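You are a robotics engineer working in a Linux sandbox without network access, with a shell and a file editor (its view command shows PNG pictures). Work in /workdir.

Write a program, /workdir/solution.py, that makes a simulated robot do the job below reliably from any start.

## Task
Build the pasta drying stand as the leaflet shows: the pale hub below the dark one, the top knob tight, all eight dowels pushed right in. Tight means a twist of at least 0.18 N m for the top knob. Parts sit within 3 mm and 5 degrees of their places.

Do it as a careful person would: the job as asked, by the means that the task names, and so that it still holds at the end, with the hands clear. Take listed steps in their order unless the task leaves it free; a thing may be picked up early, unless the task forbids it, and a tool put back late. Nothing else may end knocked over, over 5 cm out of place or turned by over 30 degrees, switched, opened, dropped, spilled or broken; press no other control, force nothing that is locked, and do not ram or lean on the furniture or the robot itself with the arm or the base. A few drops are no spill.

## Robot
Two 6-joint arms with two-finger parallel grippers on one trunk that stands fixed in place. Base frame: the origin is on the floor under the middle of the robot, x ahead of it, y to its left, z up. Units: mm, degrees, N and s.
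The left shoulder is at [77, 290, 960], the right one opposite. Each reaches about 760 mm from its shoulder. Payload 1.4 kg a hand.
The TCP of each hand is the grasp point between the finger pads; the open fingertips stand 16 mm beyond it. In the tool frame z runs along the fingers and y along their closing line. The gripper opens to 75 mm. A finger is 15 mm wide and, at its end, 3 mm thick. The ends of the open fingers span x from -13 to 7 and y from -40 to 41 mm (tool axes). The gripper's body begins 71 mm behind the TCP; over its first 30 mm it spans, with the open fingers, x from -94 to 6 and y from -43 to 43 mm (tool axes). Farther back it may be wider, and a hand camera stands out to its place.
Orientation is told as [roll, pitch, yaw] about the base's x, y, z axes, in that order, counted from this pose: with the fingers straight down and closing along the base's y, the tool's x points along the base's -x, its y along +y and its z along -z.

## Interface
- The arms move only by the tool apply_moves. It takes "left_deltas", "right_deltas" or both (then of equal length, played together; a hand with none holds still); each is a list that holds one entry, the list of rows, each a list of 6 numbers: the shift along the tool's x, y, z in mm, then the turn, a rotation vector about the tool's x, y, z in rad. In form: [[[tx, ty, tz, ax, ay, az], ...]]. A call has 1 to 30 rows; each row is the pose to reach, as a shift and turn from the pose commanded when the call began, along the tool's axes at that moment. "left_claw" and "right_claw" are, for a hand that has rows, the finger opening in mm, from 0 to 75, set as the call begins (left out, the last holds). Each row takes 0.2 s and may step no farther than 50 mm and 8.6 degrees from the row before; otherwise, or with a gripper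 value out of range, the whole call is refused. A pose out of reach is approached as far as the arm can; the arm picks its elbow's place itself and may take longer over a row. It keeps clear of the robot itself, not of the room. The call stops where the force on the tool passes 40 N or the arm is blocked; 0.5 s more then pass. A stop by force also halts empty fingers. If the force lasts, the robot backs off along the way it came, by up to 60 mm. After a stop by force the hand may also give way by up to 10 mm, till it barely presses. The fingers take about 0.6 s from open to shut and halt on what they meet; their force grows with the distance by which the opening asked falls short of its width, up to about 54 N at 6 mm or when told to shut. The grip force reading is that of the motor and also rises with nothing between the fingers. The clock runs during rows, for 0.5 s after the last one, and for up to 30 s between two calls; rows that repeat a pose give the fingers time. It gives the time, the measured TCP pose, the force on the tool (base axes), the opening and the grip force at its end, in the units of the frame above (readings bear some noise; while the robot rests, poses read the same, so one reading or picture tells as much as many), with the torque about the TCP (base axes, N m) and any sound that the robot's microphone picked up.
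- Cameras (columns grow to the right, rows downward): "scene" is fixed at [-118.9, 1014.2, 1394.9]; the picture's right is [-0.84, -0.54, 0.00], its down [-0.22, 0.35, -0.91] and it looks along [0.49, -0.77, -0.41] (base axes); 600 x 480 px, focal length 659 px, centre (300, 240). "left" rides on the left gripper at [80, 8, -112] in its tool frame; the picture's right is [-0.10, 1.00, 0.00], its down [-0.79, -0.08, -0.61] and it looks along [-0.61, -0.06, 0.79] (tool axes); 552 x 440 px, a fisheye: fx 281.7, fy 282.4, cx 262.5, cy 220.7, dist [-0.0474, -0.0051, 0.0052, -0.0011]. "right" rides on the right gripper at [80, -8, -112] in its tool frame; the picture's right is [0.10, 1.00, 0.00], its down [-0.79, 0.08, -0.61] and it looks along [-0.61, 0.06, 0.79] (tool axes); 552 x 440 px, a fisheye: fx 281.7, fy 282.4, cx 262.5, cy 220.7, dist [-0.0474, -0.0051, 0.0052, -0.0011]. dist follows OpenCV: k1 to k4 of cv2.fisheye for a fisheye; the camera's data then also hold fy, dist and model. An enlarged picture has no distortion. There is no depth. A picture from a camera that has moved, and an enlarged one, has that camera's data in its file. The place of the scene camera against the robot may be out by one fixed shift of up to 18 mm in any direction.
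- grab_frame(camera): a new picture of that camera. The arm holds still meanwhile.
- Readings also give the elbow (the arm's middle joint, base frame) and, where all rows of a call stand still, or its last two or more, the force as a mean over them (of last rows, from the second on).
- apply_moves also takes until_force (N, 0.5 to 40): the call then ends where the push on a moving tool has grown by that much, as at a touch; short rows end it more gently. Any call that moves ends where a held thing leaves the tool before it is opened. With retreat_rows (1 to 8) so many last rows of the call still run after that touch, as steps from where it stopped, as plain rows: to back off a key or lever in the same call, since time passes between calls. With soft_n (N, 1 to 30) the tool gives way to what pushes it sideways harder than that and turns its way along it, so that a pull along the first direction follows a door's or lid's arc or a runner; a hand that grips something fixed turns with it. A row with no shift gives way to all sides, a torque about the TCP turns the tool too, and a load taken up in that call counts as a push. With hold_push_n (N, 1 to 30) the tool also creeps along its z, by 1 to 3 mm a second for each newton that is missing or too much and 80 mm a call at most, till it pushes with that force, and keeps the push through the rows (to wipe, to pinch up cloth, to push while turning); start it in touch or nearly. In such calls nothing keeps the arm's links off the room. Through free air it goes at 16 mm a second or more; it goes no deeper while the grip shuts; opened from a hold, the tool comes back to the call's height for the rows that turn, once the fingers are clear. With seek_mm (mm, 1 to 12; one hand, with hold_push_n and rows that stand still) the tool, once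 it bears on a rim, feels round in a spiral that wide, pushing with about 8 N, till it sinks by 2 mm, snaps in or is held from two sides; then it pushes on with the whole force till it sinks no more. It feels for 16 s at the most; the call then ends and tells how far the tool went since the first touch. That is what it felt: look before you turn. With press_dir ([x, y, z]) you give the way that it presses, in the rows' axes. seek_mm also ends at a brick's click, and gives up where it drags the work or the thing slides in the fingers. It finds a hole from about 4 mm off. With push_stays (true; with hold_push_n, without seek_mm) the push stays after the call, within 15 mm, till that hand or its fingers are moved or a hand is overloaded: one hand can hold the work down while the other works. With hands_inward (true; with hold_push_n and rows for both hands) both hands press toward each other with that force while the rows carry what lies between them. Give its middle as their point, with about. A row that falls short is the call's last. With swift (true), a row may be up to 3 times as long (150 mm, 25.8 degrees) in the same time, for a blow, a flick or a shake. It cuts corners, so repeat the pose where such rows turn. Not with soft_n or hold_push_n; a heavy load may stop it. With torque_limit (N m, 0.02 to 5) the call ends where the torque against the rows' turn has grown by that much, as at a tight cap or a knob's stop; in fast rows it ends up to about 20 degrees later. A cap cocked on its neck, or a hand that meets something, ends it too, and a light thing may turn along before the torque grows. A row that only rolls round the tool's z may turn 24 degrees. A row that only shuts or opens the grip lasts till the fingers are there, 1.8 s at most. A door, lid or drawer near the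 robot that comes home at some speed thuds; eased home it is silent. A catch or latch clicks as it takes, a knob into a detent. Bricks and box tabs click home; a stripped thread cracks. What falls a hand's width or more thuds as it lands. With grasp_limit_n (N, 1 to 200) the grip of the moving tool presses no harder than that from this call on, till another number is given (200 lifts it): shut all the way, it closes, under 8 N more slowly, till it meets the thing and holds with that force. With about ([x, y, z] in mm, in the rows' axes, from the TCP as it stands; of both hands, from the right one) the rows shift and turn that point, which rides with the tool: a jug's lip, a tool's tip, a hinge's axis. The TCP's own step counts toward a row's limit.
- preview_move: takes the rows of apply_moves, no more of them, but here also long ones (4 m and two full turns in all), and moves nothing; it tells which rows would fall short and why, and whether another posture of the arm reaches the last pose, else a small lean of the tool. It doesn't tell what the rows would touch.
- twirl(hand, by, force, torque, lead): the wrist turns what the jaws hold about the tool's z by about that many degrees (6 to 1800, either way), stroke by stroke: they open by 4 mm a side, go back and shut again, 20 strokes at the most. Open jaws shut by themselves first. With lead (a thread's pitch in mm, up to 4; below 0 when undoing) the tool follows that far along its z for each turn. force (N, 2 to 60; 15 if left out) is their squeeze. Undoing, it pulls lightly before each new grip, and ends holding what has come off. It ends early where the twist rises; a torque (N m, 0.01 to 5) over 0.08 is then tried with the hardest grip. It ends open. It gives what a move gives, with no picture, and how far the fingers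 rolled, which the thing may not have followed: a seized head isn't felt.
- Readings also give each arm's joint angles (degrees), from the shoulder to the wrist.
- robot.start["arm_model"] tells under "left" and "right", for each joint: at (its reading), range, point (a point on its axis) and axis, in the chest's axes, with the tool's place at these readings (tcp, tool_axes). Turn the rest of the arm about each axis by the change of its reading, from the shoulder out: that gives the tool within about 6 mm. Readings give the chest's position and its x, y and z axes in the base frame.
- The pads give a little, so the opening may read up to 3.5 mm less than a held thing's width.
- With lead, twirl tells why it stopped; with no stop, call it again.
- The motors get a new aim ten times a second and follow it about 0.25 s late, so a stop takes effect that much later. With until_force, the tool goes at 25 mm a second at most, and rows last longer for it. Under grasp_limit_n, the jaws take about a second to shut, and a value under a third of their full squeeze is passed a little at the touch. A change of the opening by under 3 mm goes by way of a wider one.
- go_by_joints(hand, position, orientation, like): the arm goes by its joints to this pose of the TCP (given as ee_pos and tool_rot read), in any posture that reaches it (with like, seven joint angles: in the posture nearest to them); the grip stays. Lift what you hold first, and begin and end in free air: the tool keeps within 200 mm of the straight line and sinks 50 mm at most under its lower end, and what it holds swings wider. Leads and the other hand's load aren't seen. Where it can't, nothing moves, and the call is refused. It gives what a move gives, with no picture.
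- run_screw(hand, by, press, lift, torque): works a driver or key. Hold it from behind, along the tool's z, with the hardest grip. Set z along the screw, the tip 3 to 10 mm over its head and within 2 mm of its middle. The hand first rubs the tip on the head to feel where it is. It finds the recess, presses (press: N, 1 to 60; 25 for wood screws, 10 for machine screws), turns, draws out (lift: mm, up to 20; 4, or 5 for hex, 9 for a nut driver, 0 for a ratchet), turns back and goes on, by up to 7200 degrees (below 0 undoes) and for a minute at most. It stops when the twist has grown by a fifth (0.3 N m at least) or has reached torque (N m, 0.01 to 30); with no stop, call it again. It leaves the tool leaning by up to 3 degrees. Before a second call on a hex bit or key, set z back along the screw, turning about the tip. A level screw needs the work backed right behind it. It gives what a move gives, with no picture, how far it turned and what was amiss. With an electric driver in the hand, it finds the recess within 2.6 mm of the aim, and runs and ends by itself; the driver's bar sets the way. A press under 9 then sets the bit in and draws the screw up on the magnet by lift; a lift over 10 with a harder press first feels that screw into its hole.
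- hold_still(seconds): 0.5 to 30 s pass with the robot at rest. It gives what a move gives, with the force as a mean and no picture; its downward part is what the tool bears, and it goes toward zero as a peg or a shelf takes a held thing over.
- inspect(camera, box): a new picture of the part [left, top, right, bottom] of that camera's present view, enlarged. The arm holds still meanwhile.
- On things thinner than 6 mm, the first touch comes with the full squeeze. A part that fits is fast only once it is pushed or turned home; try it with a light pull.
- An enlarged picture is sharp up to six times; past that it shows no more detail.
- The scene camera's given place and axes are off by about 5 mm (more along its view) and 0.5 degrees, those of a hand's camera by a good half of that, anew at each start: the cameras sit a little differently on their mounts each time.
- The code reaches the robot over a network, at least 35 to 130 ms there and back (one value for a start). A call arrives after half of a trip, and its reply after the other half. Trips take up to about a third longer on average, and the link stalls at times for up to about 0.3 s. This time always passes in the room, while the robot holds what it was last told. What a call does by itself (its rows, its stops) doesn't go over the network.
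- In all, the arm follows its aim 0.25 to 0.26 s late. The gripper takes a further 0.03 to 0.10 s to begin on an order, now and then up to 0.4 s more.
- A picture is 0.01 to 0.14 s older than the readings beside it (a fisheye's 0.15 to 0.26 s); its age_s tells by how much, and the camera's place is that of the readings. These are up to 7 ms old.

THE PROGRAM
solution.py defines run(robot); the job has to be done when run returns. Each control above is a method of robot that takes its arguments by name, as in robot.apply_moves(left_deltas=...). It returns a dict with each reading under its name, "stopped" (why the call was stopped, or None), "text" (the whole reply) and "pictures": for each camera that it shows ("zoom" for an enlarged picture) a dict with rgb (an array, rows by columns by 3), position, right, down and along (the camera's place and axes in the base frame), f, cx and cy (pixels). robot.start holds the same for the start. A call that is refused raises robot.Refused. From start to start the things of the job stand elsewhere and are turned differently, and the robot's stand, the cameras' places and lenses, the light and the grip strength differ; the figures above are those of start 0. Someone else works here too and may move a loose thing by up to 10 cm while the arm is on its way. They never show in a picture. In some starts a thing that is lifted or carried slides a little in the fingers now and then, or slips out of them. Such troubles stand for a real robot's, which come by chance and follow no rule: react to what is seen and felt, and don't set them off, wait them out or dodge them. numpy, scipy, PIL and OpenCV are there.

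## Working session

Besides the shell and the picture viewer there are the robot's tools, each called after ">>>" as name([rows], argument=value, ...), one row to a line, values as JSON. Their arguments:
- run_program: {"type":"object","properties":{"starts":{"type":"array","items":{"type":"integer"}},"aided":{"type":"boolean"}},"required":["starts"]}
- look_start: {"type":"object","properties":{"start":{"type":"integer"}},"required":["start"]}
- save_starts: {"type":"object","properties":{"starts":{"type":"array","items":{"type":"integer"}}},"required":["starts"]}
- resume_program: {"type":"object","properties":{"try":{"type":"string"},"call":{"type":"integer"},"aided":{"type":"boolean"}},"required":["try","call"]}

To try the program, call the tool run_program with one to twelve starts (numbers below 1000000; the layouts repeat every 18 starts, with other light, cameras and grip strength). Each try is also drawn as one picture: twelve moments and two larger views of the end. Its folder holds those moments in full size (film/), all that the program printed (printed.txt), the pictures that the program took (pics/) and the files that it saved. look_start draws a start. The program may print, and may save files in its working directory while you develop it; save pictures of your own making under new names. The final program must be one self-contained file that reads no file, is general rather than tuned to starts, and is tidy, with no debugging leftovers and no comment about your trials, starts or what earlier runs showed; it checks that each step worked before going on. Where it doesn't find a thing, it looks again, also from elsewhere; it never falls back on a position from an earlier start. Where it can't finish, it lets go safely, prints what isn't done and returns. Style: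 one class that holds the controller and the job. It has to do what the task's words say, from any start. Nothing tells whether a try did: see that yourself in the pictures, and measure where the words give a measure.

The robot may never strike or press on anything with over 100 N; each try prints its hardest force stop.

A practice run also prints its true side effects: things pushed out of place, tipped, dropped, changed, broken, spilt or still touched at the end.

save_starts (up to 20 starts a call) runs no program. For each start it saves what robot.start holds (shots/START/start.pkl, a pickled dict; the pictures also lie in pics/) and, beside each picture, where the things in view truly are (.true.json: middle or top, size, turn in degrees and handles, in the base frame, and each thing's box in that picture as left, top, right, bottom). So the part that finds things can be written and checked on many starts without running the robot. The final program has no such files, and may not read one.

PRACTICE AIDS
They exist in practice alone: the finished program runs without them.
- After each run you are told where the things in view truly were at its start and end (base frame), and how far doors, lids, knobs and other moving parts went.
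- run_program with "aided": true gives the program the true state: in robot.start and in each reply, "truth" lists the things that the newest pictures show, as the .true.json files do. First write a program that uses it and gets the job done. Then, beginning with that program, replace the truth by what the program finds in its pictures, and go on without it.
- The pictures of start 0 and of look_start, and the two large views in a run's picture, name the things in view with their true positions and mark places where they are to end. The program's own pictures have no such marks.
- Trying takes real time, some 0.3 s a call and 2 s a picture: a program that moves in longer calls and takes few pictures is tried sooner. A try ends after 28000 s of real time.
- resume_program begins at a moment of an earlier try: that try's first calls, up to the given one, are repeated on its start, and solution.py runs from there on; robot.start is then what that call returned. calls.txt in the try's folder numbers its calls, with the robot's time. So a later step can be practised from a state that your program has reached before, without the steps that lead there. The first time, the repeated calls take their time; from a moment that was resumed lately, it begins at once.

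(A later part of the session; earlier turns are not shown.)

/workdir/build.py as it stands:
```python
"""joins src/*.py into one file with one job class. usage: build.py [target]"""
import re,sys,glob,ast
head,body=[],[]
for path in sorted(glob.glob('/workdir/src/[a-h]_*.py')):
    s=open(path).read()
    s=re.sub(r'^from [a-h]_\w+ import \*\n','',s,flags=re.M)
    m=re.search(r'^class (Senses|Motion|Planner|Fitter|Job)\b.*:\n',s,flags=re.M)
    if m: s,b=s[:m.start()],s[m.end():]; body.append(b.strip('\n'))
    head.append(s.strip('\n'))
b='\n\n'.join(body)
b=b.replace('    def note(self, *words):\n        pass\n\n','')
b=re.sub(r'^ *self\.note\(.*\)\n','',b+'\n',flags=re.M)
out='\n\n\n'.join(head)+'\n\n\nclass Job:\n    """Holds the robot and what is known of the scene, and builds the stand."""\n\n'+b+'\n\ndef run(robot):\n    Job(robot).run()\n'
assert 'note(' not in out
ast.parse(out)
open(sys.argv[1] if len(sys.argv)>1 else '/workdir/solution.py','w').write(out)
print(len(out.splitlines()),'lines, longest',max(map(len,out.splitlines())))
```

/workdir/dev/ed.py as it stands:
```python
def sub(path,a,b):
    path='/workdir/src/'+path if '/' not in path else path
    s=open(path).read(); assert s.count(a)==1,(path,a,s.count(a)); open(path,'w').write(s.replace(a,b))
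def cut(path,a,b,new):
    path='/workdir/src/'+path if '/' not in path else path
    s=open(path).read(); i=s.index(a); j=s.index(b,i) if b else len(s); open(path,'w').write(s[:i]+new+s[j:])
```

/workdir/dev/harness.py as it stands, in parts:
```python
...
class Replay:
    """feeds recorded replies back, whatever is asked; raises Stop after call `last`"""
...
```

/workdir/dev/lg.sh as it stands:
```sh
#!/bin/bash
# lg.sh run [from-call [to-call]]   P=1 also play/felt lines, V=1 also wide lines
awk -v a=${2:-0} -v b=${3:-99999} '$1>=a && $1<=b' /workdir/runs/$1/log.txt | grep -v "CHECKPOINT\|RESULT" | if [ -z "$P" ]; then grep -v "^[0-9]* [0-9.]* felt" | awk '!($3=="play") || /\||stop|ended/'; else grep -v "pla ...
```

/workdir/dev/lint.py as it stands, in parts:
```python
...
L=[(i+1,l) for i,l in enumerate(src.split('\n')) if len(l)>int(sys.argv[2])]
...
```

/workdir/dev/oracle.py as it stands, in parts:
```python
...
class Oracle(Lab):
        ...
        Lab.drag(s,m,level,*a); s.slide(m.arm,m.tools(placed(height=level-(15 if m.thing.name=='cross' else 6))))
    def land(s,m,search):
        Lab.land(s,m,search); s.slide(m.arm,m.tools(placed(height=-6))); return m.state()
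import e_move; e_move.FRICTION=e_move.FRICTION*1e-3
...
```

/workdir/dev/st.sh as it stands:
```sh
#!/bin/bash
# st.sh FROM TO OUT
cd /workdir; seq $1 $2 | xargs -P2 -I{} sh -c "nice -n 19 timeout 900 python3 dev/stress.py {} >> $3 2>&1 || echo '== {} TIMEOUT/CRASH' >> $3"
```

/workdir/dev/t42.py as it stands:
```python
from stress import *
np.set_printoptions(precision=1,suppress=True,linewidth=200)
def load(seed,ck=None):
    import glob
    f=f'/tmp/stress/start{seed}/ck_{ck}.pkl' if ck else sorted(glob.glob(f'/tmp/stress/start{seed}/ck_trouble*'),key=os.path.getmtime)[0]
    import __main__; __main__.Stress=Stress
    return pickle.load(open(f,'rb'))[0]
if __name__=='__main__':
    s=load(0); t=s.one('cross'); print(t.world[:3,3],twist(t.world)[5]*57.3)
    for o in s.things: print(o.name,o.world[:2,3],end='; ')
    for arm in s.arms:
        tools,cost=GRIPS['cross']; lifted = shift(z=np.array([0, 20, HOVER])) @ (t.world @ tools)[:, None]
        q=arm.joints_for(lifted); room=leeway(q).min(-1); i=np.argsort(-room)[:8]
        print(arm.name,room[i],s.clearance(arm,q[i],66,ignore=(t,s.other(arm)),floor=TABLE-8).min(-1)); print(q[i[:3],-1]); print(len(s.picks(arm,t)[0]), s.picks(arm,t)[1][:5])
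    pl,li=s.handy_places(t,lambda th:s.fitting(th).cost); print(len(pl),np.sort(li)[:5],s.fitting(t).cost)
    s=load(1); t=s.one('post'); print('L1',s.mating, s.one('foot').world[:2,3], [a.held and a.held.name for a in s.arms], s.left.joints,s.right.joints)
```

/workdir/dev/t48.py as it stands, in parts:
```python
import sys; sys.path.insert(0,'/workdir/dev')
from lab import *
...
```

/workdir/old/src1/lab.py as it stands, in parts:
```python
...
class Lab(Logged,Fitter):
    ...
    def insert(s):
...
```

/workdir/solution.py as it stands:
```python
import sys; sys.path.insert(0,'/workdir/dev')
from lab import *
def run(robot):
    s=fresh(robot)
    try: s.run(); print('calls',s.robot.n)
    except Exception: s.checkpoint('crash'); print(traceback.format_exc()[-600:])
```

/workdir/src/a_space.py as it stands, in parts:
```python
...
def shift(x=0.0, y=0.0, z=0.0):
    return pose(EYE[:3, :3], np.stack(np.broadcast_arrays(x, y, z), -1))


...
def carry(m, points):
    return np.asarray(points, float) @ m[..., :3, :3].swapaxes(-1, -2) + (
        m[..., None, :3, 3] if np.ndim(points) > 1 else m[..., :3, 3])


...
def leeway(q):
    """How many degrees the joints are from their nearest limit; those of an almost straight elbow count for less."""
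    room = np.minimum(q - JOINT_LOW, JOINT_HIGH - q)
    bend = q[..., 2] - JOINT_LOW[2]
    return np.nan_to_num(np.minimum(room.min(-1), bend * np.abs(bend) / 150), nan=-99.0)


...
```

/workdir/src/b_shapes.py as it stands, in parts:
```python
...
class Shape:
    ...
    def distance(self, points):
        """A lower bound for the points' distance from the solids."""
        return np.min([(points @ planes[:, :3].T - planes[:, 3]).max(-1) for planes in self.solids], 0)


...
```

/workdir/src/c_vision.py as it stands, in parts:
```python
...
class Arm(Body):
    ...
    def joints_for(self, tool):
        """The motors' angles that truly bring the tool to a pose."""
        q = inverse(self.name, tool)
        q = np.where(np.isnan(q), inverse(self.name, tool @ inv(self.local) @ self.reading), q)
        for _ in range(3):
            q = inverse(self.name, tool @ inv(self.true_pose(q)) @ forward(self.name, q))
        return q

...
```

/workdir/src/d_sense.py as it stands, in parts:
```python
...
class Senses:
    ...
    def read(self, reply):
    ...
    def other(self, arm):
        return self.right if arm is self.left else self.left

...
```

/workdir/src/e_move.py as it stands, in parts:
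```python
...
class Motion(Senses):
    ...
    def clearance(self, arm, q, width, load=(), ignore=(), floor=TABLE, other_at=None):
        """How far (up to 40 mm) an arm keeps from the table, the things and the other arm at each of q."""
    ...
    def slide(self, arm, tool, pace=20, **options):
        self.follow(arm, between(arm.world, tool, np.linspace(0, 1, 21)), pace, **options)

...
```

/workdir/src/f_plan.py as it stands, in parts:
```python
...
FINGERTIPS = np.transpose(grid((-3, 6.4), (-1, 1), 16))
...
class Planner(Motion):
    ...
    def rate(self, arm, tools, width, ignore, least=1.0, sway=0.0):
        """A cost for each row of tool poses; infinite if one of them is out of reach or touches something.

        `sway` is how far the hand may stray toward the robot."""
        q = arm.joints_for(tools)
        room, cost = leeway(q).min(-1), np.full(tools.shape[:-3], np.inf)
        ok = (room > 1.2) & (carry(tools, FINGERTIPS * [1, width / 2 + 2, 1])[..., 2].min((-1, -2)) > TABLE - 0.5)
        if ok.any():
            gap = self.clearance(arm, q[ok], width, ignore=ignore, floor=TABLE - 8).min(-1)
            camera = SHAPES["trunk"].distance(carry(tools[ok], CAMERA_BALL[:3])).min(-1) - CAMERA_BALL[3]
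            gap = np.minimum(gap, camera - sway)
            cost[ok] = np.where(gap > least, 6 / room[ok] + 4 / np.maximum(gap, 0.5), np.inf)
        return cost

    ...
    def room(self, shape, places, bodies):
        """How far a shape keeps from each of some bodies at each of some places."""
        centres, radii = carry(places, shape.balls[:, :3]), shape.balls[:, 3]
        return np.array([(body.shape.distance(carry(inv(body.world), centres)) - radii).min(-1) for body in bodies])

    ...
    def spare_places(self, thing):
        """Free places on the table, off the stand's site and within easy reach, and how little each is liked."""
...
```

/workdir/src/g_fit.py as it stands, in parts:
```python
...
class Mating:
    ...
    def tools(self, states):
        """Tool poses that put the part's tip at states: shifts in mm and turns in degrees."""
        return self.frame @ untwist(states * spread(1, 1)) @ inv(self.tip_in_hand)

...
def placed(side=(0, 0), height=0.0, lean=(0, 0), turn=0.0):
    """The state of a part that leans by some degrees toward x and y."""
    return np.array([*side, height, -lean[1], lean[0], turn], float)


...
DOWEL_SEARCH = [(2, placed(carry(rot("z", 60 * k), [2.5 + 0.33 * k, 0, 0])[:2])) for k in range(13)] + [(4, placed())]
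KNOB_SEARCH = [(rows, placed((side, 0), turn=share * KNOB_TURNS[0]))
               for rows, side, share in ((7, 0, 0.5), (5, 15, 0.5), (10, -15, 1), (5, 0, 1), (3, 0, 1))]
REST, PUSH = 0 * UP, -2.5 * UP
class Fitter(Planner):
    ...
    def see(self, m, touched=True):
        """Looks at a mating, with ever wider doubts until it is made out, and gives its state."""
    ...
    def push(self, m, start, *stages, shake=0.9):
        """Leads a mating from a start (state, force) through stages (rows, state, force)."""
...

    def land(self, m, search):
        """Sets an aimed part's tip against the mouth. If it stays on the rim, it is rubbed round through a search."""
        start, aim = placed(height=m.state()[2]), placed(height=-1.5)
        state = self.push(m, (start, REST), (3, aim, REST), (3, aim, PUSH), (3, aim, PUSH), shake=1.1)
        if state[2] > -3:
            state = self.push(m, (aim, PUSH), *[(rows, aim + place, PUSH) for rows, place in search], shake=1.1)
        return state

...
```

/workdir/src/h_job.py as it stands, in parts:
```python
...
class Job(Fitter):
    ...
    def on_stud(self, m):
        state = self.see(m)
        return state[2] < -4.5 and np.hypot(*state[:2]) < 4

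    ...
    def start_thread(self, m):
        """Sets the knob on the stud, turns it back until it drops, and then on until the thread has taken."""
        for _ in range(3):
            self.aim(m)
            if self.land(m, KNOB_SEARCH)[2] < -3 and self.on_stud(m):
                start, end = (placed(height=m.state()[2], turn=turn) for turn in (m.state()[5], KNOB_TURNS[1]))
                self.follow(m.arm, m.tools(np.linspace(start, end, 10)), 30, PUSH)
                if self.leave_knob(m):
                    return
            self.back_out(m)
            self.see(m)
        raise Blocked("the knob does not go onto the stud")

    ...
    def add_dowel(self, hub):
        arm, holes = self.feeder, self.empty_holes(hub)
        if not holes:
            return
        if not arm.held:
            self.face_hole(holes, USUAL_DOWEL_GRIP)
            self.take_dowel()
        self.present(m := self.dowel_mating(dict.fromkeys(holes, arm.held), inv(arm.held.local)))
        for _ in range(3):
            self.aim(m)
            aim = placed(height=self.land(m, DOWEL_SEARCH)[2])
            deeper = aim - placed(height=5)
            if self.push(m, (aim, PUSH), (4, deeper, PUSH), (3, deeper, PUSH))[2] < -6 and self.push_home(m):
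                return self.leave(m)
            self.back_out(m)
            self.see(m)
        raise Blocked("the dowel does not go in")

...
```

```bash
cd /workdir && which setsid nohup; n=$(grep -m1 "TROUBLE the dowel" runs/040_start37/log.txt | cut -d' ' -f1); P=1 V=1 W=210 bash dev/lg.sh 040_start37 $((n-24)) $((n+40)) | cut -c1-200 | head -64; n=$(grep -m1 "TROUBLE" runs/040_start45/log.txt | cut -d' ' -f1); P=1 V=1 W=170 bash dev/lg.sh 040_start45 $((n-9)) $((n+8))
```

```text
/bin/nohup
901 play l 9 F [2. 2. 1.] w 8.7 at [425.9 86.1 950.9] 
901 felt [-1.7 0.9 -4.0 0.3 0.7 0.1]
902 play l 7 F [2. -0. 0.] w 8.7 at [422.9 75.7 949.8] 
902 felt [-0.4 1.2 -14.7 0.7 0.6 -0.1]
903 play l 9 F [-2. 1. -2.] w 8.7 at [420.7 71.2 949.6] 
903 felt [-0.0 1.1 -19.8 0.3 0.5 0.1]
905 wide l:pos80 l:cro88 l:dow92 l:spa64 l:blo94 l:rod72 l:foo84
907 look l:dow99 l:pos100 l:spa75 l:rod95 r:pal99 r:cro100 r:kno100 r:spa96 r:dis100 r:dar94 r:foo100
907 SEEN [-0.0 0.8 -17.8 0.0 0.3 0.0] foot [382.4 -36.6]
908 wide l:pos86 l:cro89 l:dow81 l:spa69 l:blo95 l:rod72 l:foo85
910 look l:dow99 l:pos100 l:spa81 l:rod94 r:pal98 r:cro100 r:kno100 r:spa96 r:dis100 r:dar95 r:foo100
910 SEEN [9.4 1.3 -16.0 0.1 -3.8 0.1] foot [382.4 -36.6]
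911 play l 2 {'left_claw': 44.0} F [-0. 1. -1.] w 43.9 at [420.8 72.2 949.8] 
912 play r 2 F [-1. -2. -2.] w 32.2 at [385.2 -40.5 1066.7] 
913 play l 4 F [0. 1. -1.] w 43.9 at [422.9 94.2 980.3] 
915 wide l:pos92 l:cro88 l:dow55 l:spa76 l:pal91 l:dar63 l:blo93 l:rod64 l:foo82 MISSED disc
917 look l:pal95 l:pos67 l:cro96 l:spa91 l:rod81 l:foo88 r:pal99 r:cro98 r:kno100 r:spa96 r:dis99 r:dar96 r:foo100 MISSED dowel
917 SEEN [-1.0 -0.9 -16.4 -0.0 3.5 0.] foot [382.7 -36.1]
918 wide l:pos90 l:cro88 l:dow53 l:spa63 l:pal91 l:dar69 l:blo94 l:rod65 l:foo81 MISSED disc
920 look l:pal94 l:pos70 l:cro96 l:spa93 l:rod86 l:foo92 r:pal99 r:cro100 r:kno100 r:spa96 r:dis99 r:dar95 r:foo100 MISSED dowel
920 SEEN [-1.4 -1.1 -16.6 -0.1 3.5 0.0] foot [382.7 -36.1]
921 wide l:pos92 l:cro86 l:dow56 l:spa65 l:pal90 l:dar66 l:blo92 l:rod62 l:foo81 MISSED disc
922 wide r:kno84 r:spa83 r:pal92 r:dis98 r:dar89 r:foo100 MISSED dowel cross
924 look l:dow45 l:pal95 l:pos73 l:cro96 l:spa95 l:rod87 l:foo93 r:pal98 r:cro98 r:kno100 r:spa96 r:dis99 r:dar95 r:foo100
924 gauge [4.4 0.5 0. 1.5]
924 SEEN [-2.4 -0.5 -18.0 0.2 4.3 -0.0] foot [382.7 -36.1]
925 wide r:kno85 r:spa79 r:pal92 r:dis99 r:dar89 r:foo100 MISSED dowel cross
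925 TROUBLE the dowel cannot be made out Blocked < add_dowel leave sits see
926 play r 2 F [-2. -2. -2.] w 32.2 at [384.6 -39.6 1066.3] 
927 play r 2 {'right_claw': 50.2} F [-2. -2. -3.] w 50.0 at [384.6 -39.6 1066.3] 
928 play r 4 F [0. 1. -0.] w 50.0 at [368.1 -54.3 1098.6] 
928 face [1.0 1.4 1.4 1.5 1.5 1.3 1.2 1.5 1.6 1.6 1.6 1.5 1.4 1.7 1.7 1.7 1.7 1.6 1.6 2.0 3.1 3.2 2.5 2.4]
930 play r 1 {'right_claw': 56.0} F [2. 2. 2.] w 56.1 at [368.1 -57.3 1100.1] 
932 wide r:pos100 r:dow70 r:kno93 r:spa92 r:pal91 r:dis100 r:dar91 r:foo100 MISSED cross
933 look r:kno98 r:dow89 r:spa87 r:pal90 r:dis97 r:dar97
933 stand [383.2 -36.2 -64.8] knob [-0.3 -0.3 265.5]
934 play r 4 F [-2. -2. -2.] w 56.1 at [381.7 -39.1 1065.] 
935 play r 1 {'grasp_limit_n': 40, 'right_claw': 0.0} F [0. 0. 1.] w 32.4 at [381.6 -38.9 1064.9] 
936 play l 17 {'left_claw': 32.0} F [1. -1. 0.] w 31.4 at [477.5 241.1 982.] 
937 play l 17 {'left_claw': 32.0} F [-4. 0. -0.] w 31.4 at [395.7 361. 810.3] 
939 wide l:dow98 l:dow97 l:dow78 l:dow73 l:dow61 l:dow71 l:dow99
940 look l:dow99
941 play l 4 F [2. 0. 1.] w 31.4 at [393.3 362.5 769.7] 
943 look l:dow99
946 pick error dowel [0.3 -0.4 0.6 -0.0 -0.2 0.1]
947 play l 1 {'left_claw': 0.0} F [-0. -0. -0.] w 8.9 at [394.5 364.2 762.4] 
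948 play l 5 F [-1. 0. 0.] w 8.9 at [394.6 364. 806.7] 
950 wide l:dow91 l:dow100 l:dow76 l:dow75 l:dow60 l:dow77 l:dow99
951 look l:dow98
951 held error [0.2 -0.1 0.7 -0.1 -0.1 0.0]
952 play l 22 F [0. -2. 0.] w 8.9 at [230. 21.4 949.7] 
954 wide l:pos66 l:cro94 l:dow75 l:dow98 l:spa82 l:dow68 l:blo95 l:rod93 l:foo96
955 wide r:pos100 r:dow89 r:kno78 r:spa87 r:pal93 r:dis97 r:dar90 r:foo100 MISSED cross
957 look l:dow94 l:spa94 l:rod100 r:dow97 r:pal96 r:pos98 r:cro100 r:spa98 r:dis100 r:dar100 r:foo100
957 SEEN [2.1 -6.2 29.7 -0.2 0.1 -1.1] foot [382.2 -36.7]
961 look l:dow96 l:spa80 l:rod100 r:dow98 r:pal98 r:pos99 r:cro97 r:spa91 r:dis100 r:dar100 r:foo100
961 SEEN [0.7 1.2 9.4 0.3 0.1 -0.5] foot [382.2 -36.6]
57 wide r:spa86 r:dis77 r:dar97 r:blo93 r:rod82 r:foo92 r:dow88 r:pos89
57 DONE first_look cpu 15 06:54
57 site 9.3 [370. 15. -135.]
58 play r 7 F [3. -0. 1.] w 75.1 at [269.4 -374.8 991.6] 
59 play l 13 {'left_claw': 66.0} F [-8. 2. -1.] w 66.0 at [592.2 145.4 810.7] 
61 wide l:spa95 l:dis69 l:kno91 l:dar94 l:pal91 l:pos86 MISSED foot
62 identify foot [685. 21.] foot False [0.6 0.6 0.6]
62 question foot [609.2 106.1] bare False found False
63 wide l:spa97 l:dis68 l:kno91 l:dar94 l:pal90 l:pos86 MISSED foot
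64 look MISSED foot
65 wide l:spa97 l:dis71 l:kno90 l:dar94 l:pal90 l:pos88 MISSED foot
66 look MISSED foot
66 TROUBLE the foot is not where it was Blocked < lay_foot move pick examine
67 play l 9 {'left_claw': 75.0} F [6. -2. 3.] w 75.1 at [504.1 79.5 1002.] 
69 wide l:spa100 l:dis87 l:dar89 l:blo93 l:rod83 l:pos84
70 identify foot [667. 66.] foot True [1.0 0.9 0.9]
70 put aside foot
71 play l 9 {'left_claw': 66.0} F [0. -1. 1.] w 65.7 at [639.7 103.9 817.] 
73 wide l:spa88 l:dis85 l:kno90 l:dar78 l:blo76 l:pal71 l:pos88 l:foo99
74 look l:foo100which: no setsid in (/usr/local/sbin:/usr/local/bin:/usr/sbin:/usr/bin:/sbin:/bin)
```

```bash
cd /workdir && cat > /tmp/e4.py <<'EOF'
import sys; sys.path.insert(0,'/workdir/dev')
from ed import *
sub('g_fit.py','''    def land(self, m, search):
        """Sets an aimed part's tip against the mouth. If it stays on the rim, it is rubbed round through a search."""
        start, aim = placed(height=m.state()[2]), placed(height=-1.5)
        state = self.push(m, (start, REST), (3, aim, REST), (3, aim, PUSH), (3, aim, PUSH), shake=1.1)
        if state[2] > -3:
''','''    def aim_off(self, m):
        """A shaking arm stands a little beside its aim. Finds the place to aim at for the tip to be before the mouth."""
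        self.slide(m.arm, m.tools(placed(height=8)))
        self.see(m, False)
        aim = placed(height=4)
        for count in range(1, 4):
            self.push(m, (aim, REST), (9, aim, REST), shake=1.1)
            aim = aim - placed(self.see(m, False)[:2]) / count
        return aim[:2]

    def land(self, m, aim, search):
        """Sets a part's tip against the mouth. If it stays on the rim, it is rubbed round through a search."""
        start = placed(aim[:2], m.state()[2])
        state = self.push(m, (start, REST), (3, aim, REST), (3, aim, PUSH), (3, aim, PUSH), shake=1.1)
        if state[2] > aim[2] - 1.5:
''')
sub('h_job.py','''            self.aim(m)
            if self.land(m, KNOB_SEARCH)[2] < -3 and self.on_stud(m):''','''            if self.land(m, placed(self.aim_off(m), -2.5), KNOB_SEARCH)[2] < -3.5 and self.on_stud(m):''')
sub('h_job.py','self.land(m, DOWEL_SEARCH)[2]','self.land(m, placed(height=-1.5), DOWEL_SEARCH)[2]')
EOF
python3 /tmp/e4.py; sed -i 's/def land(s,m,search):/def land(s,m,aim,search):/; s/Lab.land(s,m,search)/Lab.land(s,m,aim,search)/' dev/oracle.py; rm -f /tmp/st3.txt; (bash dev/st.sh 20 31 /tmp/st3.txt >/dev/null 2>&1 &) ; sleep 2; ls -la /tmp/st3.txt
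```

```text
-rw-r--r-- 1 agent agent 0 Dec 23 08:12 /tmp/st3.txt
```

```bash
cd /workdir && python3 build.py && python3 dev/lint.py solution.py 120; wc -l solution.py; grep -n "note\|/workdir\|open(" solution.py | head; tail -12 solution.py; cat dev/smoke.py | head -20; sleep 75; cat /tmp/st3.txt | sed 's/np.float64//' | cut -c1-200
```

```text
2512 lines, longest 121
unused []
1 long
        """A shaking arm stands a little beside its aim. Finds the place to aim at for the tip to be before the mouth."""
2512 solution.py

    def run(self):
        for task in (self.build, lambda: self.persist(self.clear_hands)):
            try:
                task()
            except GiveUp as reason:
                print(f"Giving up: {reason}.")
        print("Not done: " + "; ".join(self.undone()) + "." if self.undone() else "The stand is built.")


def run(robot):
    Job(robot).run()
from blind import *
import lab,runpy,harness
k=int(sys.argv[1]); os.makedirs(f'/tmp/start{k}',exist_ok=True); os.chdir(f'/tmp/start{k}'); os.system('rm -f *')
R=Blind(k); old=lab.resume
def resume(robot,path):
    J,m=old(robot,path)
    for a in J.arms: R.T[a.name]=forward(a.name,a.command); R.r[a.name+'_gripper_width']=a.width
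    return J,m
lab.resume=resume
runpy.run_path('/workdir/solution.py')['run'](R); os.system('tail -1 log.txt')
```

```bash
cd /workdir && python3 - <<'EOF'
import sys; sys.path.insert(0,'/workdir/dev')
from ed import *
sub('g_fit.py','"""A shaking arm stands a little beside its aim. Finds the place to aim at for the tip to be before the mouth."""','"""A shaking arm stands a little beside its aim. Finds the aim that puts the tip straight before the mouth."""')
EOF
python3 build.py && python3 dev/lint.py solution.py 120; grep -n "^class \|^def run" solution.py; cat > dev/t49.py <<'EOF'
"""the built file replays a logged run call for call"""
from harness import *
import runpy
run,last=sys.argv[1],int(sys.argv[2])
R=Replay(run,last); L=list(R.L); G=runpy.run_path('/workdir/solution.py')
class Check:
    start=R.start; Refused=R.Refused; worst=0
    def __getattr__(s,k):
        def g(**kw):
            if not L: raise Stop
            n,kk,old,r=L.pop(0); assert kk==k and old.keys()==kw.keys(),(n,kk,k)
            for key in old:
                if 'deltas' in key: Check.worst=max(Check.worst,np.abs(np.array(old[key])-np.array(kw[key])).max())
            return r
        return g
try: G['run'](Check())
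except Stop: print('same through',last,'worst',Check.worst)
EOF
timeout 200 python3 dev/t49.py 040_start43 130; cat /tmp/st3.txt | sed 's/np.float64//' | cut -c1-200
```

```text
2512 lines, longest 120
unused []
0 long
217:class Shape:
407:class Body:
427:class Arm(Body):
480:class Belief:
601:class Sighting:
655:class View:
889:class GiveUp(Exception):
893:class Blocked(Exception):
979:class Mating:
1049:class Job:
2511:def run(robot):
same through 130 worst 0
== 20 L2 ok post->[ 427. -147.] calls 1227 cpu 104 j3 ((37.4), 532) aside ['post'] soft 0  11.214602853455474 [ 430. 45. -150.] 
== 21 L3 ok  calls 1247 cpu 115 j3 ((45.7), 576) aside ['post'] soft 0  6.268574525817979 [ 400. 0. -150.] 
```

```bash
cd /workdir && rm -rf old/src9 && cp -r src old/src9 && cp solution.py old/final1.py; (while pgrep -f "st.sh 20 31" | grep -qv $BASHPID; do sleep 5; [ $(grep -c "^==" /tmp/st3.txt) -ge 12 ] && break; done; bash dev/st.sh 32 110 /tmp/st3.txt) >/dev/null 2>&1 &
sleep 1
```

```text
(no output)
```

>>> run_program(starts=[44,57,64,66])

```text
start 44: the program ran to its end; ended at 1864 s after 1268 calls; force stops 0; side effects: none; picture: runs/041_start44/film.png
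truly, at the start (base frame, mm): drilled foot bar middle [373.0, 22.0, 755.0], turned 88.0 degrees; cross bar middle [631.0, 76.0, 755.0], turned -114.0 degrees; post middle [465.0, -166.0, 753.0], turned -86.0 degrees; lifting rod middle [530.0, -349.0, 818.0], turned -169.0 degrees; pale hub middle [379.0, -247.0, 754.0], turned -94.0 degrees; dowel middle [386.0, 361.0, 757.0], turned -174.0 degrees; dowel middle [428.0, 365.0, 757.0], turned -174.0 degrees; dowel middle [470.0, 370.0, 757.0], turned -174.0 degrees; dowel middle [512.0, 375.0, 757.0], turned -174.0 degrees; dark hub middle [471.0, -268.0, 754.0], turned -101.0 degrees; dowel middle [553.0, 379.0, 757.0], turned -174.0 degrees; dowel middle [595.0, 384.0, 757.0], turned -174.0 degrees; dowel middle [637.0, 389.0, 757.0], turned -174.0 degrees; dowel middle [679.0, 393.0, 757.0], turned -174.0 degrees; spacer middle [491.0, 4.0, 760.0], turned -138.0 degrees; cover disc middle [585.0, -464.0, 745.0], turned 66.0 degrees
truly, at the end (base frame, mm): drilled foot bar middle [402.0, -27.0, 755.0], turned 10.0 degrees; cross bar middle [402.0, -27.0, 755.0], turned 100.0 degrees; post middle [402.0, -27.0, 894.0], turned 8.0 degrees; lifting rod middle [506.0, -9.0, 815.0], turned -66.0 degrees; pale hub middle [402.0, -27.0, 944.0], turned -82.0 degrees; dowel middle [330.0, 31.0, 940.0], turned 34.0 degrees; dowel middle [347.0, -101.0, 940.0], turned 126.0 degrees; dowel middle [476.0, -81.0, 940.0], turned -143.0 degrees; dowel middle [457.0, 47.0, 940.0], turned -54.0 degrees; dark hub middle [402.0, -27.0, 1012.0], turned 7.0 degrees; dowel middle [493.0, -16.0, 1008.0], turned -100.0 degrees; dowel middle [391.0, 64.0, 1008.0], turned -168.0 degrees; dowel middle [311.0, -37.0, 1007.0], turned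 -78.0 degrees; dowel middle [413.0, -118.0, 1008.0], turned 24.0 degrees; spacer middle [402.0, -27.0, 978.0], turned -83.0 degrees; cover disc middle [402.0, -27.0, 1031.0], turned -173.0 degrees
The stand is built.

start 57: the program ran to its end; ended at 1959 s after 1274 calls; force stops 0; side effects: none; picture: runs/041_start57/film.png
truly, at the start (base frame, mm): drilled foot bar middle [442.0, 62.0, 755.0], turned 168.0 degrees; cross bar middle [540.0, 191.0, 755.0], turned -178.0 degrees; post middle [527.0, -168.0, 753.0], turned -85.0 degrees; lifting rod middle [498.0, -385.0, 818.0], turned -143.0 degrees; pale hub middle [360.0, -260.0, 754.0], turned 176.0 degrees; dowel middle [416.0, 400.0, 757.0], turned 175.0 degrees; dowel middle [458.0, 396.0, 757.0], turned 175.0 degrees; dowel middle [499.0, 392.0, 757.0], turned 175.0 degrees; dowel middle [541.0, 388.0, 757.0], turned 175.0 degrees; dark hub middle [460.0, -286.0, 754.0], turned -110.0 degrees; dowel middle [583.0, 384.0, 757.0], turned 175.0 degrees; dowel middle [625.0, 380.0, 757.0], turned 175.0 degrees; dowel middle [667.0, 376.0, 757.0], turned 175.0 degrees; dowel middle [709.0, 372.0, 757.0], turned 175.0 degrees; spacer middle [538.0, -57.0, 760.0], turned 47.0 degrees; cover disc middle [552.0, -274.0, 745.0], turned -120.0 degrees
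truly, at the end (base frame, mm): drilled foot bar middle [392.0, -29.0, 755.0], turned -30.0 degrees; cross bar middle [392.0, -29.0, 755.0], turned -120.0 degrees; post middle [392.0, -29.0, 894.0], turned 59.0 degrees; lifting rod middle [483.0, -82.0, 815.0], turned 15.0 degrees; pale hub middle [392.0, -29.0, 944.0], turned -121.0 degrees; dowel middle [303.0, -52.0, 940.0], turned 87.0 degrees; dowel middle [415.0, -119.0, 940.0], turned 177.0 degrees; dowel middle [481.0, -8.0, 940.0], turned -94.0 degrees; dowel middle [369.0, 59.0, 940.0], turned -2.0 degrees; dark hub middle [392.0, -30.0, 1012.0], turned -32.0 degrees; dowel middle [441.0, 48.0, 1008.0], turned -49.0 degrees; dowel middle [314.0, 18.0, 1008.0], turned -116.0 degrees; dowel middle [342.0, -107.0, 1007.0], turned -28.0 degrees; dowel middle [470.0, -78.0, 1008.0], turned 75.0 degrees; spacer middle [392.0, -30.0, 978.0], turned 148.0 degrees; cover disc middle [392.0, -30.0, 1031.0], turned 58.0 degrees
The stand is built.

start 64: the program ran to its end; ended at 1988 s after 1277 calls; force stops 0; side effects: none; picture: runs/041_start64/film.png
truly, at the start (base frame, mm): drilled foot bar middle [485.0, -80.0, 755.0], turned 8.0 degrees; cross bar middle [579.0, 78.0, 755.0], turned 175.0 degrees; post middle [401.0, -236.0, 753.0], turned -89.0 degrees; lifting rod middle [458.0, -413.0, 818.0], turned 165.0 degrees; pale hub middle [248.0, -351.0, 754.0], turned -64.0 degrees; dowel middle [252.0, 272.0, 757.0], turned -154.0 degrees; dowel middle [289.0, 290.0, 757.0], turned -154.0 degrees; dowel middle [327.0, 308.0, 757.0], turned -154.0 degrees; dowel middle [365.0, 326.0, 757.0], turned -154.0 degrees; dark hub middle [379.0, -319.0, 754.0], turned -98.0 degrees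; dowel middle [403.0, 344.0, 757.0], turned -154.0 degrees; dowel middle [441.0, 362.0, 757.0], turned -154.0 degrees; dowel middle [479.0, 381.0, 757.0], turned -154.0 degrees; dowel middle [517.0, 399.0, 757.0], turned -154.0 degrees; spacer middle [545.0, -324.0, 760.0], turned 136.0 degrees; cover disc middle [356.0, -409.0, 745.0], turned 67.0 degrees
truly, at the end (base frame, mm): drilled foot bar middle [335.0, -58.0, 755.0], turned 79.0 degrees; cross bar middle [335.0, -58.0, 755.0], turned 169.0 degrees; post middle [335.0, -58.0, 894.0], turned 77.0 degrees; lifting rod middle [355.0, 46.0, 815.0], turned -55.0 degrees; pale hub middle [335.0, -58.0, 944.0], turned -13.0 degrees; dowel middle [287.0, 20.0, 940.0], turned 14.0 degrees; dowel middle [258.0, -108.0, 940.0], turned -52.0 degrees; dowel middle [385.0, -135.0, 940.0], turned 50.0 degrees; dowel middle [413.0, -9.0, 940.0], turned 139.0 degrees; dark hub middle [335.0, -58.0, 1012.0], turned 77.0 degrees; dowel middle [424.0, -79.0, 1008.0], turned -109.0 degrees; dowel middle [357.0, 31.0, 1008.0], turned 168.0 degrees; dowel middle [246.0, -36.0, 1007.0], turned -102.0 degrees; dowel middle [313.0, -147.0, 1008.0], turned -12.0 degrees; spacer middle [335.0, -58.0, 978.0], turned -103.0 degrees; cover disc middle [335.0, -58.0, 1031.0], turned -103.0 degrees
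The stand is built.

start 66: the program ran to its end; ended at 1965 s after 1246 calls; force stops 0; side effects: none; picture: runs/041_start66/film.png
truly, at the start (base frame, mm): drilled foot bar middle [645.0, 80.0, 755.0], turned -166.0 degrees; cross bar middle [510.0, 205.0, 755.0], turned -9.0 degrees; post middle [513.0, -182.0, 753.0], turned -92.0 degrees; lifting rod middle [569.0, -326.0, 818.0], turned -141.0 degrees; pale hub middle [335.0, -289.0, 754.0], turned 106.0 degrees; dowel middle [334.0, 366.0, 757.0], turned -179.0 degrees; dowel middle [376.0, 366.0, 757.0], turned -179.0 degrees; dowel middle [418.0, 367.0, 757.0], turned -179.0 degrees; dowel middle [460.0, 367.0, 757.0], turned -179.0 degrees; dark hub middle [463.0, -268.0, 754.0], turned -96.0 degrees; dowel middle [502.0, 368.0, 757.0], turned -179.0 degrees; dowel middle [544.0, 368.0, 757.0], turned -179.0 degrees; dowel middle [586.0, 368.0, 757.0], turned -179.0 degrees; dowel middle [628.0, 369.0, 757.0], turned -179.0 degrees; spacer middle [408.0, 81.0, 760.0], turned -166.0 degrees; cover disc middle [537.0, -53.0, 745.0], turned -101.0 degrees
truly, at the end (base frame, mm): drilled foot bar middle [424.0, -72.0, 755.0], turned -119.0 degrees; cross bar middle [424.0, -72.0, 755.0], turned 151.0 degrees; post middle [424.0, -72.0, 894.0], turned 60.0 degrees; lifting rod middle [373.0, -165.0, 815.0], turned 15.0 degrees; pale hub middle [424.0, -72.0, 944.0], turned -31.0 degrees; dowel middle [335.0, -94.0, 940.0], turned 87.0 degrees; dowel middle [448.0, -161.0, 940.0], turned 20.0 degrees; dowel middle [513.0, -48.0, 940.0], turned 123.0 degrees; dowel middle [401.0, 17.0, 940.0], turned -149.0 degrees; dark hub middle [424.0, -72.0, 1012.0], turned 59.0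 degrees; dowel middle [471.0, 7.0, 1008.0], turned -47.0 degrees; dowel middle [345.0, -26.0, 1008.0], turned -118.0 degrees; dowel middle [376.0, -150.0, 1007.0], turned -27.0 degrees; dowel middle [503.0, -120.0, 1008.0], turned 76.0 degrees; spacer middle [424.0, -72.0, 978.0], turned -31.0 degrees; cover disc middle [424.0, -72.0, 1031.0], turned 59.0 degrees
Trouble: the disc lies otherwise than it did
The stand is built.
```

```bash
cd /workdir; cmp solution.py old/final1.py && echo same; pgrep -f stress.py | wc -l; grep -c "^==" /tmp/st3.txt; grep "^==" /tmp/st3.txt | grep -c " ok "; awk '/^==/{h=$0; p=($0 !~ / ok /); if(p) print; next} {if(!p){print h; p=1}; print}' /tmp/st3.txt | sed 's/np.float64//' | cut -c1-200 | head -70
```

```text
same
0
91
88
== 30 L12 GIVE UP the disc cannot be moved  calls 430 cpu 54 j3 ((38.1), 147) aside ['disc', 'disc', 'disc', 'disc', 'disc', 'disc', 'disc', 'disc', 'disc', 'disc', 'disc'] soft 0  9.016525321538147 [
   430 397.0 TROUBLE the disc cannot be taken to its seat Blocked < fit
   430 397.0 TROUBLE the disc cannot be moved Blocked < fit put_aside move
   430 397.0 TROUBLE the disc cannot be moved Blocked < fit put_aside move
   430 397.0 TROUBLE the disc cannot be moved Blocked < put_aside move
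   430 397.0 TROUBLE the disc cannot be moved Blocked < fit put_aside move
== 32 L14 ok  calls 1235 cpu 109 j3 ((33.5), 149) aside ['post'] soft 0  5.35027889649214 [415. -15. 15.] 
   161 96.1 TROUBLE the post cannot be taken to its seat Blocked < fit
== 42 L6 ok  calls 1194 cpu 91 j3 ((36.1), 1119) aside [] soft 2  3.3884518405763093 [385. 30. -75.] 
   1117 1306.0 SOFT right 0.5 2.6 ['press_dowel', 'face_hole', 'stroke', 'reach_knob', 'go']
== 46 L10 GIVE UP the disc cannot be moved spacer->[ 453. -302.] calls 435 cpu 48 j3 ((58.2), 328) aside ['disc', 'disc', 'disc', 'disc', 'disc', 'disc', 'disc', 'disc', 'disc', 'disc', 'disc'] soft 0
   435 395.0 TROUBLE the disc cannot be taken to its seat Blocked < fit
   435 395.0 TROUBLE the disc cannot be moved Blocked < fit put_aside move
   435 395.0 TROUBLE the disc cannot be moved Blocked < fit put_aside move
   435 395.0 TROUBLE the disc cannot be moved Blocked < put_aside move
   435 395.0 TROUBLE the disc cannot be moved Blocked < fit put_aside move
== 57 L3 ok disc->[ 637. -248.] calls 1243 cpu 86 j3 ((46.4), 158) aside ['post'] soft 0  3.670288038368533 [ 400. 15. -165.] 
   170 92.5 TROUBLE the post cannot be taken to its seat Blocked < fit
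== 65 L11 GIVE UP the post cannot be moved dark->[ 429. -289.] calls 183 cpu 43 j3 ((35.3), 171) aside ['post', 'post', 'post', 'post', 'post', 'post', 'post', 'post', 'post', 'post', 'post'] soft 0  
   183 94.5 TROUBLE the post cannot be taken to its seat Blocked < fit
   183 94.5 TROUBLE the post cannot be moved Blocked < fit put_aside move
   183 94.5 TROUBLE the post cannot be moved Blocked < fit put_aside move
   183 94.5 TROUBLE the post cannot be moved Blocked < put_aside move
   183 94.5 TROUBLE the post cannot be moved Blocked < fit put_aside move
== 66 L12 ok  calls 1213 cpu 98 j3 ((43.5), 146) aside ['post'] soft 0  7.120642912657767 [ 385. 0. -150.] 
   158 93.3 TROUBLE the post cannot be taken to its seat Blocked < fit
== 70 L16 ok post->[ 415. -242.] calls 1220 cpu 100 j3 ((33.7), 150) aside ['pale'] soft 0  5.098278517795886 [385. -15. 0.] 
   258 200.1 TROUBLE the pale cannot be taken to its seat Blocked < fit
== 73 L1 ok disc->[ 679. -187.] calls 1263 cpu 104 j3 ((40.4), 196) aside ['post', 'post'] soft 0  6.4946653023210175 [385. -60. -75.] 
   195 128.0 TROUBLE the post cannot be taken to its seat Blocked < fit
== 89 L17 ok knob->[ 416. -371.] calls 1252 cpu 71 j3 ((39.4), 88) aside ['knob'] soft 0  7.1908433465134145 [340. 120. -45.] 
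   492 460.5 TROUBLE the knob cannot be taken to its seat Blocked < fit
== 93 L3 ok  calls 1224 cpu 90 j3 ((45.1), 578) aside ['post'] soft 1  6.2270552646880395 [ 400. 0. -150.] 
   227 147.0 SOFT right 0.0 0.0 ['fit', 'leave', 'withdraw', 'slide', 'follow']
== 110 L2 ok cross->[557. 217.] calls 1280 cpu 106 j3 ((40.0), 187) aside ['post', 'knob', 'knob'] soft 0  10.227046008257535 [460. 15. 180.] 
   528 482.2 TROUBLE the knob cannot be taken to its seat Blocked < fit
   552 503.9 TROUBLE the knob cannot be taken to its seat Blocked < fit
```

```bash
cd /workdir && python3 - <<'EOF'
import cv2,numpy as np
ims=[cv2.imread(f'runs/041_start{k}/film.png')[600:1000,60:580] for k in (44,57,64,66)]
cv2.imwrite('v/a.jpg',np.vstack([np.hstack(ims[:2]),np.hstack(ims[2:])]))
EOF
ls runs/041_start44; tail -3 runs/041_start44/calls.txt | cut -c1-200; for k in 44 57 64 66; do grep -n "torque_limit" runs/041_start$k/calls.txt | wc -l; done; grep -m2 "torque" runs/041_start44/calls.txt | cut -c1-400
```

```text
calls.txt
film
film.png
pics
printed.txt
solution.py
1266 1858.6 s apply_moves
1267 1861.0 s apply_moves
1268 1864.2 s apply_moves
0
0
0
0
```

View /workdir/v/a.jpg

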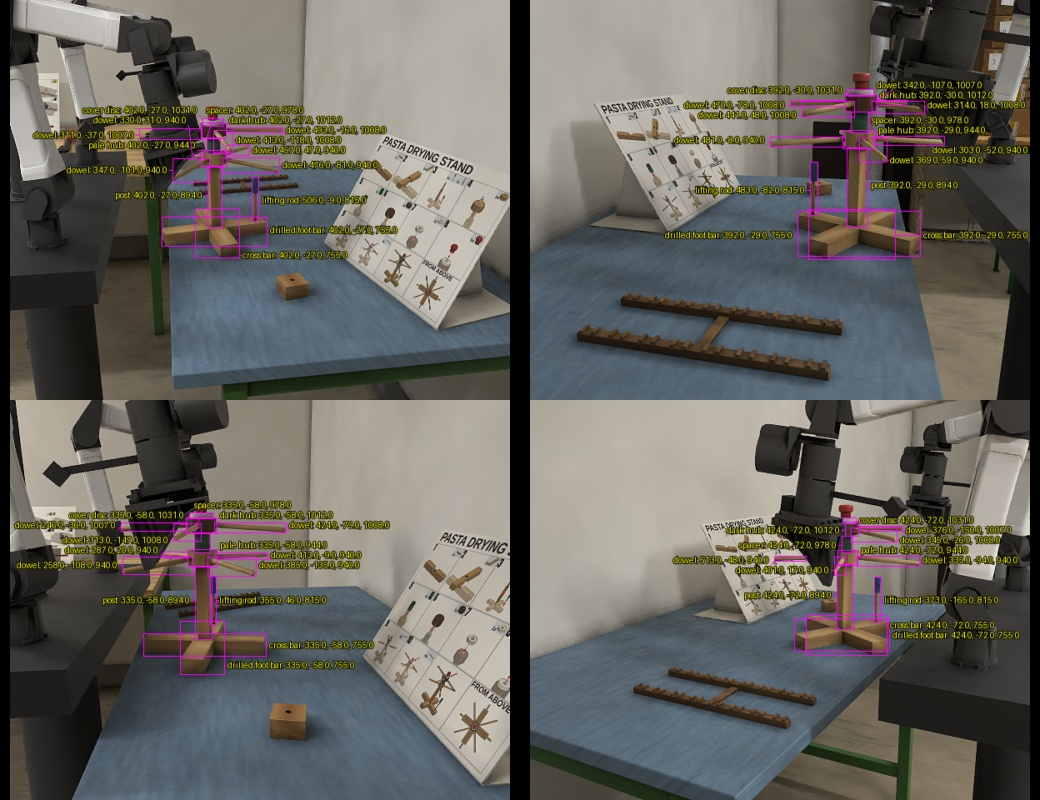

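```bash
cd /workdir && cat > dev/t50.py <<'EOF'
from t42 import *
for seed in (30,46,65,70,89,32):
    s=load(seed); arm=next(a for a in s.arms if a.held); t=arm.held; s.tries=1
    print('==',seed,t.name,arm.name,[l.split(' ',2)[2] for l in open(f'/tmp/stress/start{seed}/log.txt').read().split('\n') if 'held error' in l and int(l.split()[0])<=int(re.search(r'(\d+) \S+ TROUBLE',open(f'/tmp/stress/start{seed}/log.txt').read()).group(1))][-1])
    def why(tools):
        q=arm.joints_for(tools); room=leeway(q).min(-1); tips=carry(tools, FINGERTIPS * [1, WIDTHS[t.name]/2+9, 1])[..., 2].min((-1, -2))-TABLE
        for i in np.argsort(-room)[:3]:
            al=s.things+s.fixtures+[s.other(arm)]
            c=[(round(float(s.clearance(arm,q[i],WIDTHS[t.name]+14,ignore=[o for o in al if o is not b],floor=TABLE-8).min()),1),b.name) for b in al[:-1] if b is not t] if room[i]>-9 else [0]
            print('    room %.1f tips %.1f'%(room[i],tips[i]),min(c),'cam %.0f'%(SHAPES["trunk"].distance(carry(tools[i], CAMERA_BALL[:3])).min(-1) - CAMERA_BALL[3]))
    host, seats, _, depth = SEATS[t.name]
    ways = shift(z=np.array([LET_GO_HEIGHT.get(t.name, 0), depth, depth + 35]))
    if t.name == "knob": ways = np.vstack([shift(z=depth - 8) @ rot("z", KNOB_TURNS), ways[1:]])
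    if t.name == "post": ways = np.vstack([ways, [shift(-45, 0, 15)]])
    print('  seat'); why(s.one(host).world @ seats[:, None] @ ways@inv(t.local))
    if seed in (30,46,65):
        pl,li=s.spare_places(t); print('  places',len(pl)); why(shift(z=np.array([0, HOVER])) @ pl[:, None]@inv(t.local))
EOF
python3 dev/t50.py
```

```text
== 30 disc right held error [ 0.64  0.02  3.22  0.07  0.63 -0.05]
  seat
    room 9.4 tips 284.3 (0.8, 'dark') cam 205
    room -99.0 tips 284.3 0 cam 275
    room -99.0 tips 284.3 0 cam 372
  places 39
    room 54.2 tips -1.7 (7.0, 'block') cam 212
    room 51.1 tips -1.7 (7.0, 'block') cam 160
    room 51.0 tips -1.7 (7.0, 'block') cam 180
== 46 disc right held error [-0.47  0.08  3.28  0.41 -1.48  0.75]
  seat
    room 20.2 tips 285.1 (0.9, 'dark') cam 165
    room -99.0 tips 285.1 0 cam 213
    room -99.0 tips 285.1 0 cam 263
  places 38
    room 51.1 tips -0.9 (7.8, 'block') cam 203
    room 47.6 tips -0.9 (7.8, 'block') cam 205
    room 47.1 tips -0.9 (7.8, 'block') cam 176
== 65 post right held error [-2.29  0.05  3.63 -1.12 -6.23  0.67]
  seat
    room -5.0 tips 109.8 (-9.4, 'foot') cam 135
    room -99.0 tips 109.8 0 cam 277
    room -99.0 tips 109.8 0 cam 65
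  places 15
    room 47.9 tips -1.6 (3.5, 'pale') cam 108
    room 46.3 tips -1.6 (6.5, 'block') cam 126
    room 45.3 tips -1.6 (6.5, 'block') cam 125
== 70 pale right held error [-0.71 -0.27 -3.45 -0.54  9.19  0.87]
  seat
    room -5.7 tips 230.1 (11.1, 'post') cam 185
    room -7.6 tips 230.1 (11.1, 'post') cam 160
    room -99.0 tips 230.1 0 cam 211
== 89 knob right held error [ 1.17 -0.91  0.18  0.26  2.66  0.03]
  seat
    room 0.4 tips 311.6 (16.6, 'disc') cam 211
    room -99.0 tips 311.6 0 cam 93
    room -99.0 tips 311.6 0 cam 108
== 32 post right held error [-0.78 -0.03 -6.51 -0.04 -5.5   0.97]
  seat
    room -8.8 tips 130.1 (0.7, 'foot') cam 56
    room -99.0 tips 130.1 0 cam 355
    room -99.0 tips 130.1 0 cam 184
```

```bash
cd /workdir && python3 - <<'EOF'
import sys; sys.path.insert(0,'/workdir/dev')
from ed import *
sub('f_plan.py','''        ok = (room > 1.2) & (carry(tools, FINGERTIPS * [1, width / 2 + 2, 1])[..., 2].min((-1, -2)) > TABLE - 0.5)
''','''        lowest = TABLE - 0.5 - (2 * self.tries if arm.held else 0)  # the fingertips may stand out below what has slid
        ok = (room > 1.2) & (carry(tools, FINGERTIPS * [1, width / 2 + 2, 1])[..., 2].min((-1, -2)) > lowest)
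''')
EOF
python3 build.py && python3 dev/lint.py solution.py 120; diff old/final1.py solution.py; rm -f /tmp/st4.txt; for s in 30 46 65; do echo $s; done | xargs -P3 -I{} sh -c "timeout 280 python3 dev/stress.py {} >> /tmp/st4.txt 2>&1"; sed 's/np.float64//' /tmp/st4.txt | cut -c1-200
```

```text
2513 lines, longest 120
unused []
0 long
1572c1572,1573
<         ok = (room > 1.2) & (carry(tools, FINGERTIPS * [1, width / 2 + 2, 1])[..., 2].min((-1, -2)) > TABLE - 0.5)
---
>         lowest = TABLE - 0.5 - (2 * self.tries if arm.held else 0)  # the fingertips may stand out below what has slid
>         ok = (room > 1.2) & (carry(tools, FINGERTIPS * [1, width / 2 + 2, 1])[..., 2].min((-1, -2)) > lowest)
== 30 L12 ok  calls 1220 cpu 100 j3 ((30.9), 671) aside ['disc'] soft 0  9.016525321538147 [415. -30. 135.] 
   430 397.0 TROUBLE the disc cannot be taken to its seat Blocked < fit
== 65 L11 ok dark->[ 429. -289.] calls 1245 cpu 100 j3 ((35.3), 171) aside ['post'] soft 0  7.178234764191923 [ 400. 45. -120.] 
   183 94.5 TROUBLE the post cannot be taken to its seat Blocked < fit
== 46 L10 ok spacer->[ 453. -302.] calls 1210 cpu 102 j3 ((58.2), 328) aside ['disc'] soft 0  1.4210760534054085 [355. -45. 15.] 
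   435 395.0 TROUBLE the disc cannot be taken to its seat Blocked < fit
```

```bash
cd /workdir && cp solution.py old/final2.py && rm -rf old/src10 && cp -r src old/src10 && python3 -m py_compile solution.py && echo compiles; ls runs | tail -4
```

```text
compiles
041_start44
041_start57
041_start64
041_start66
```

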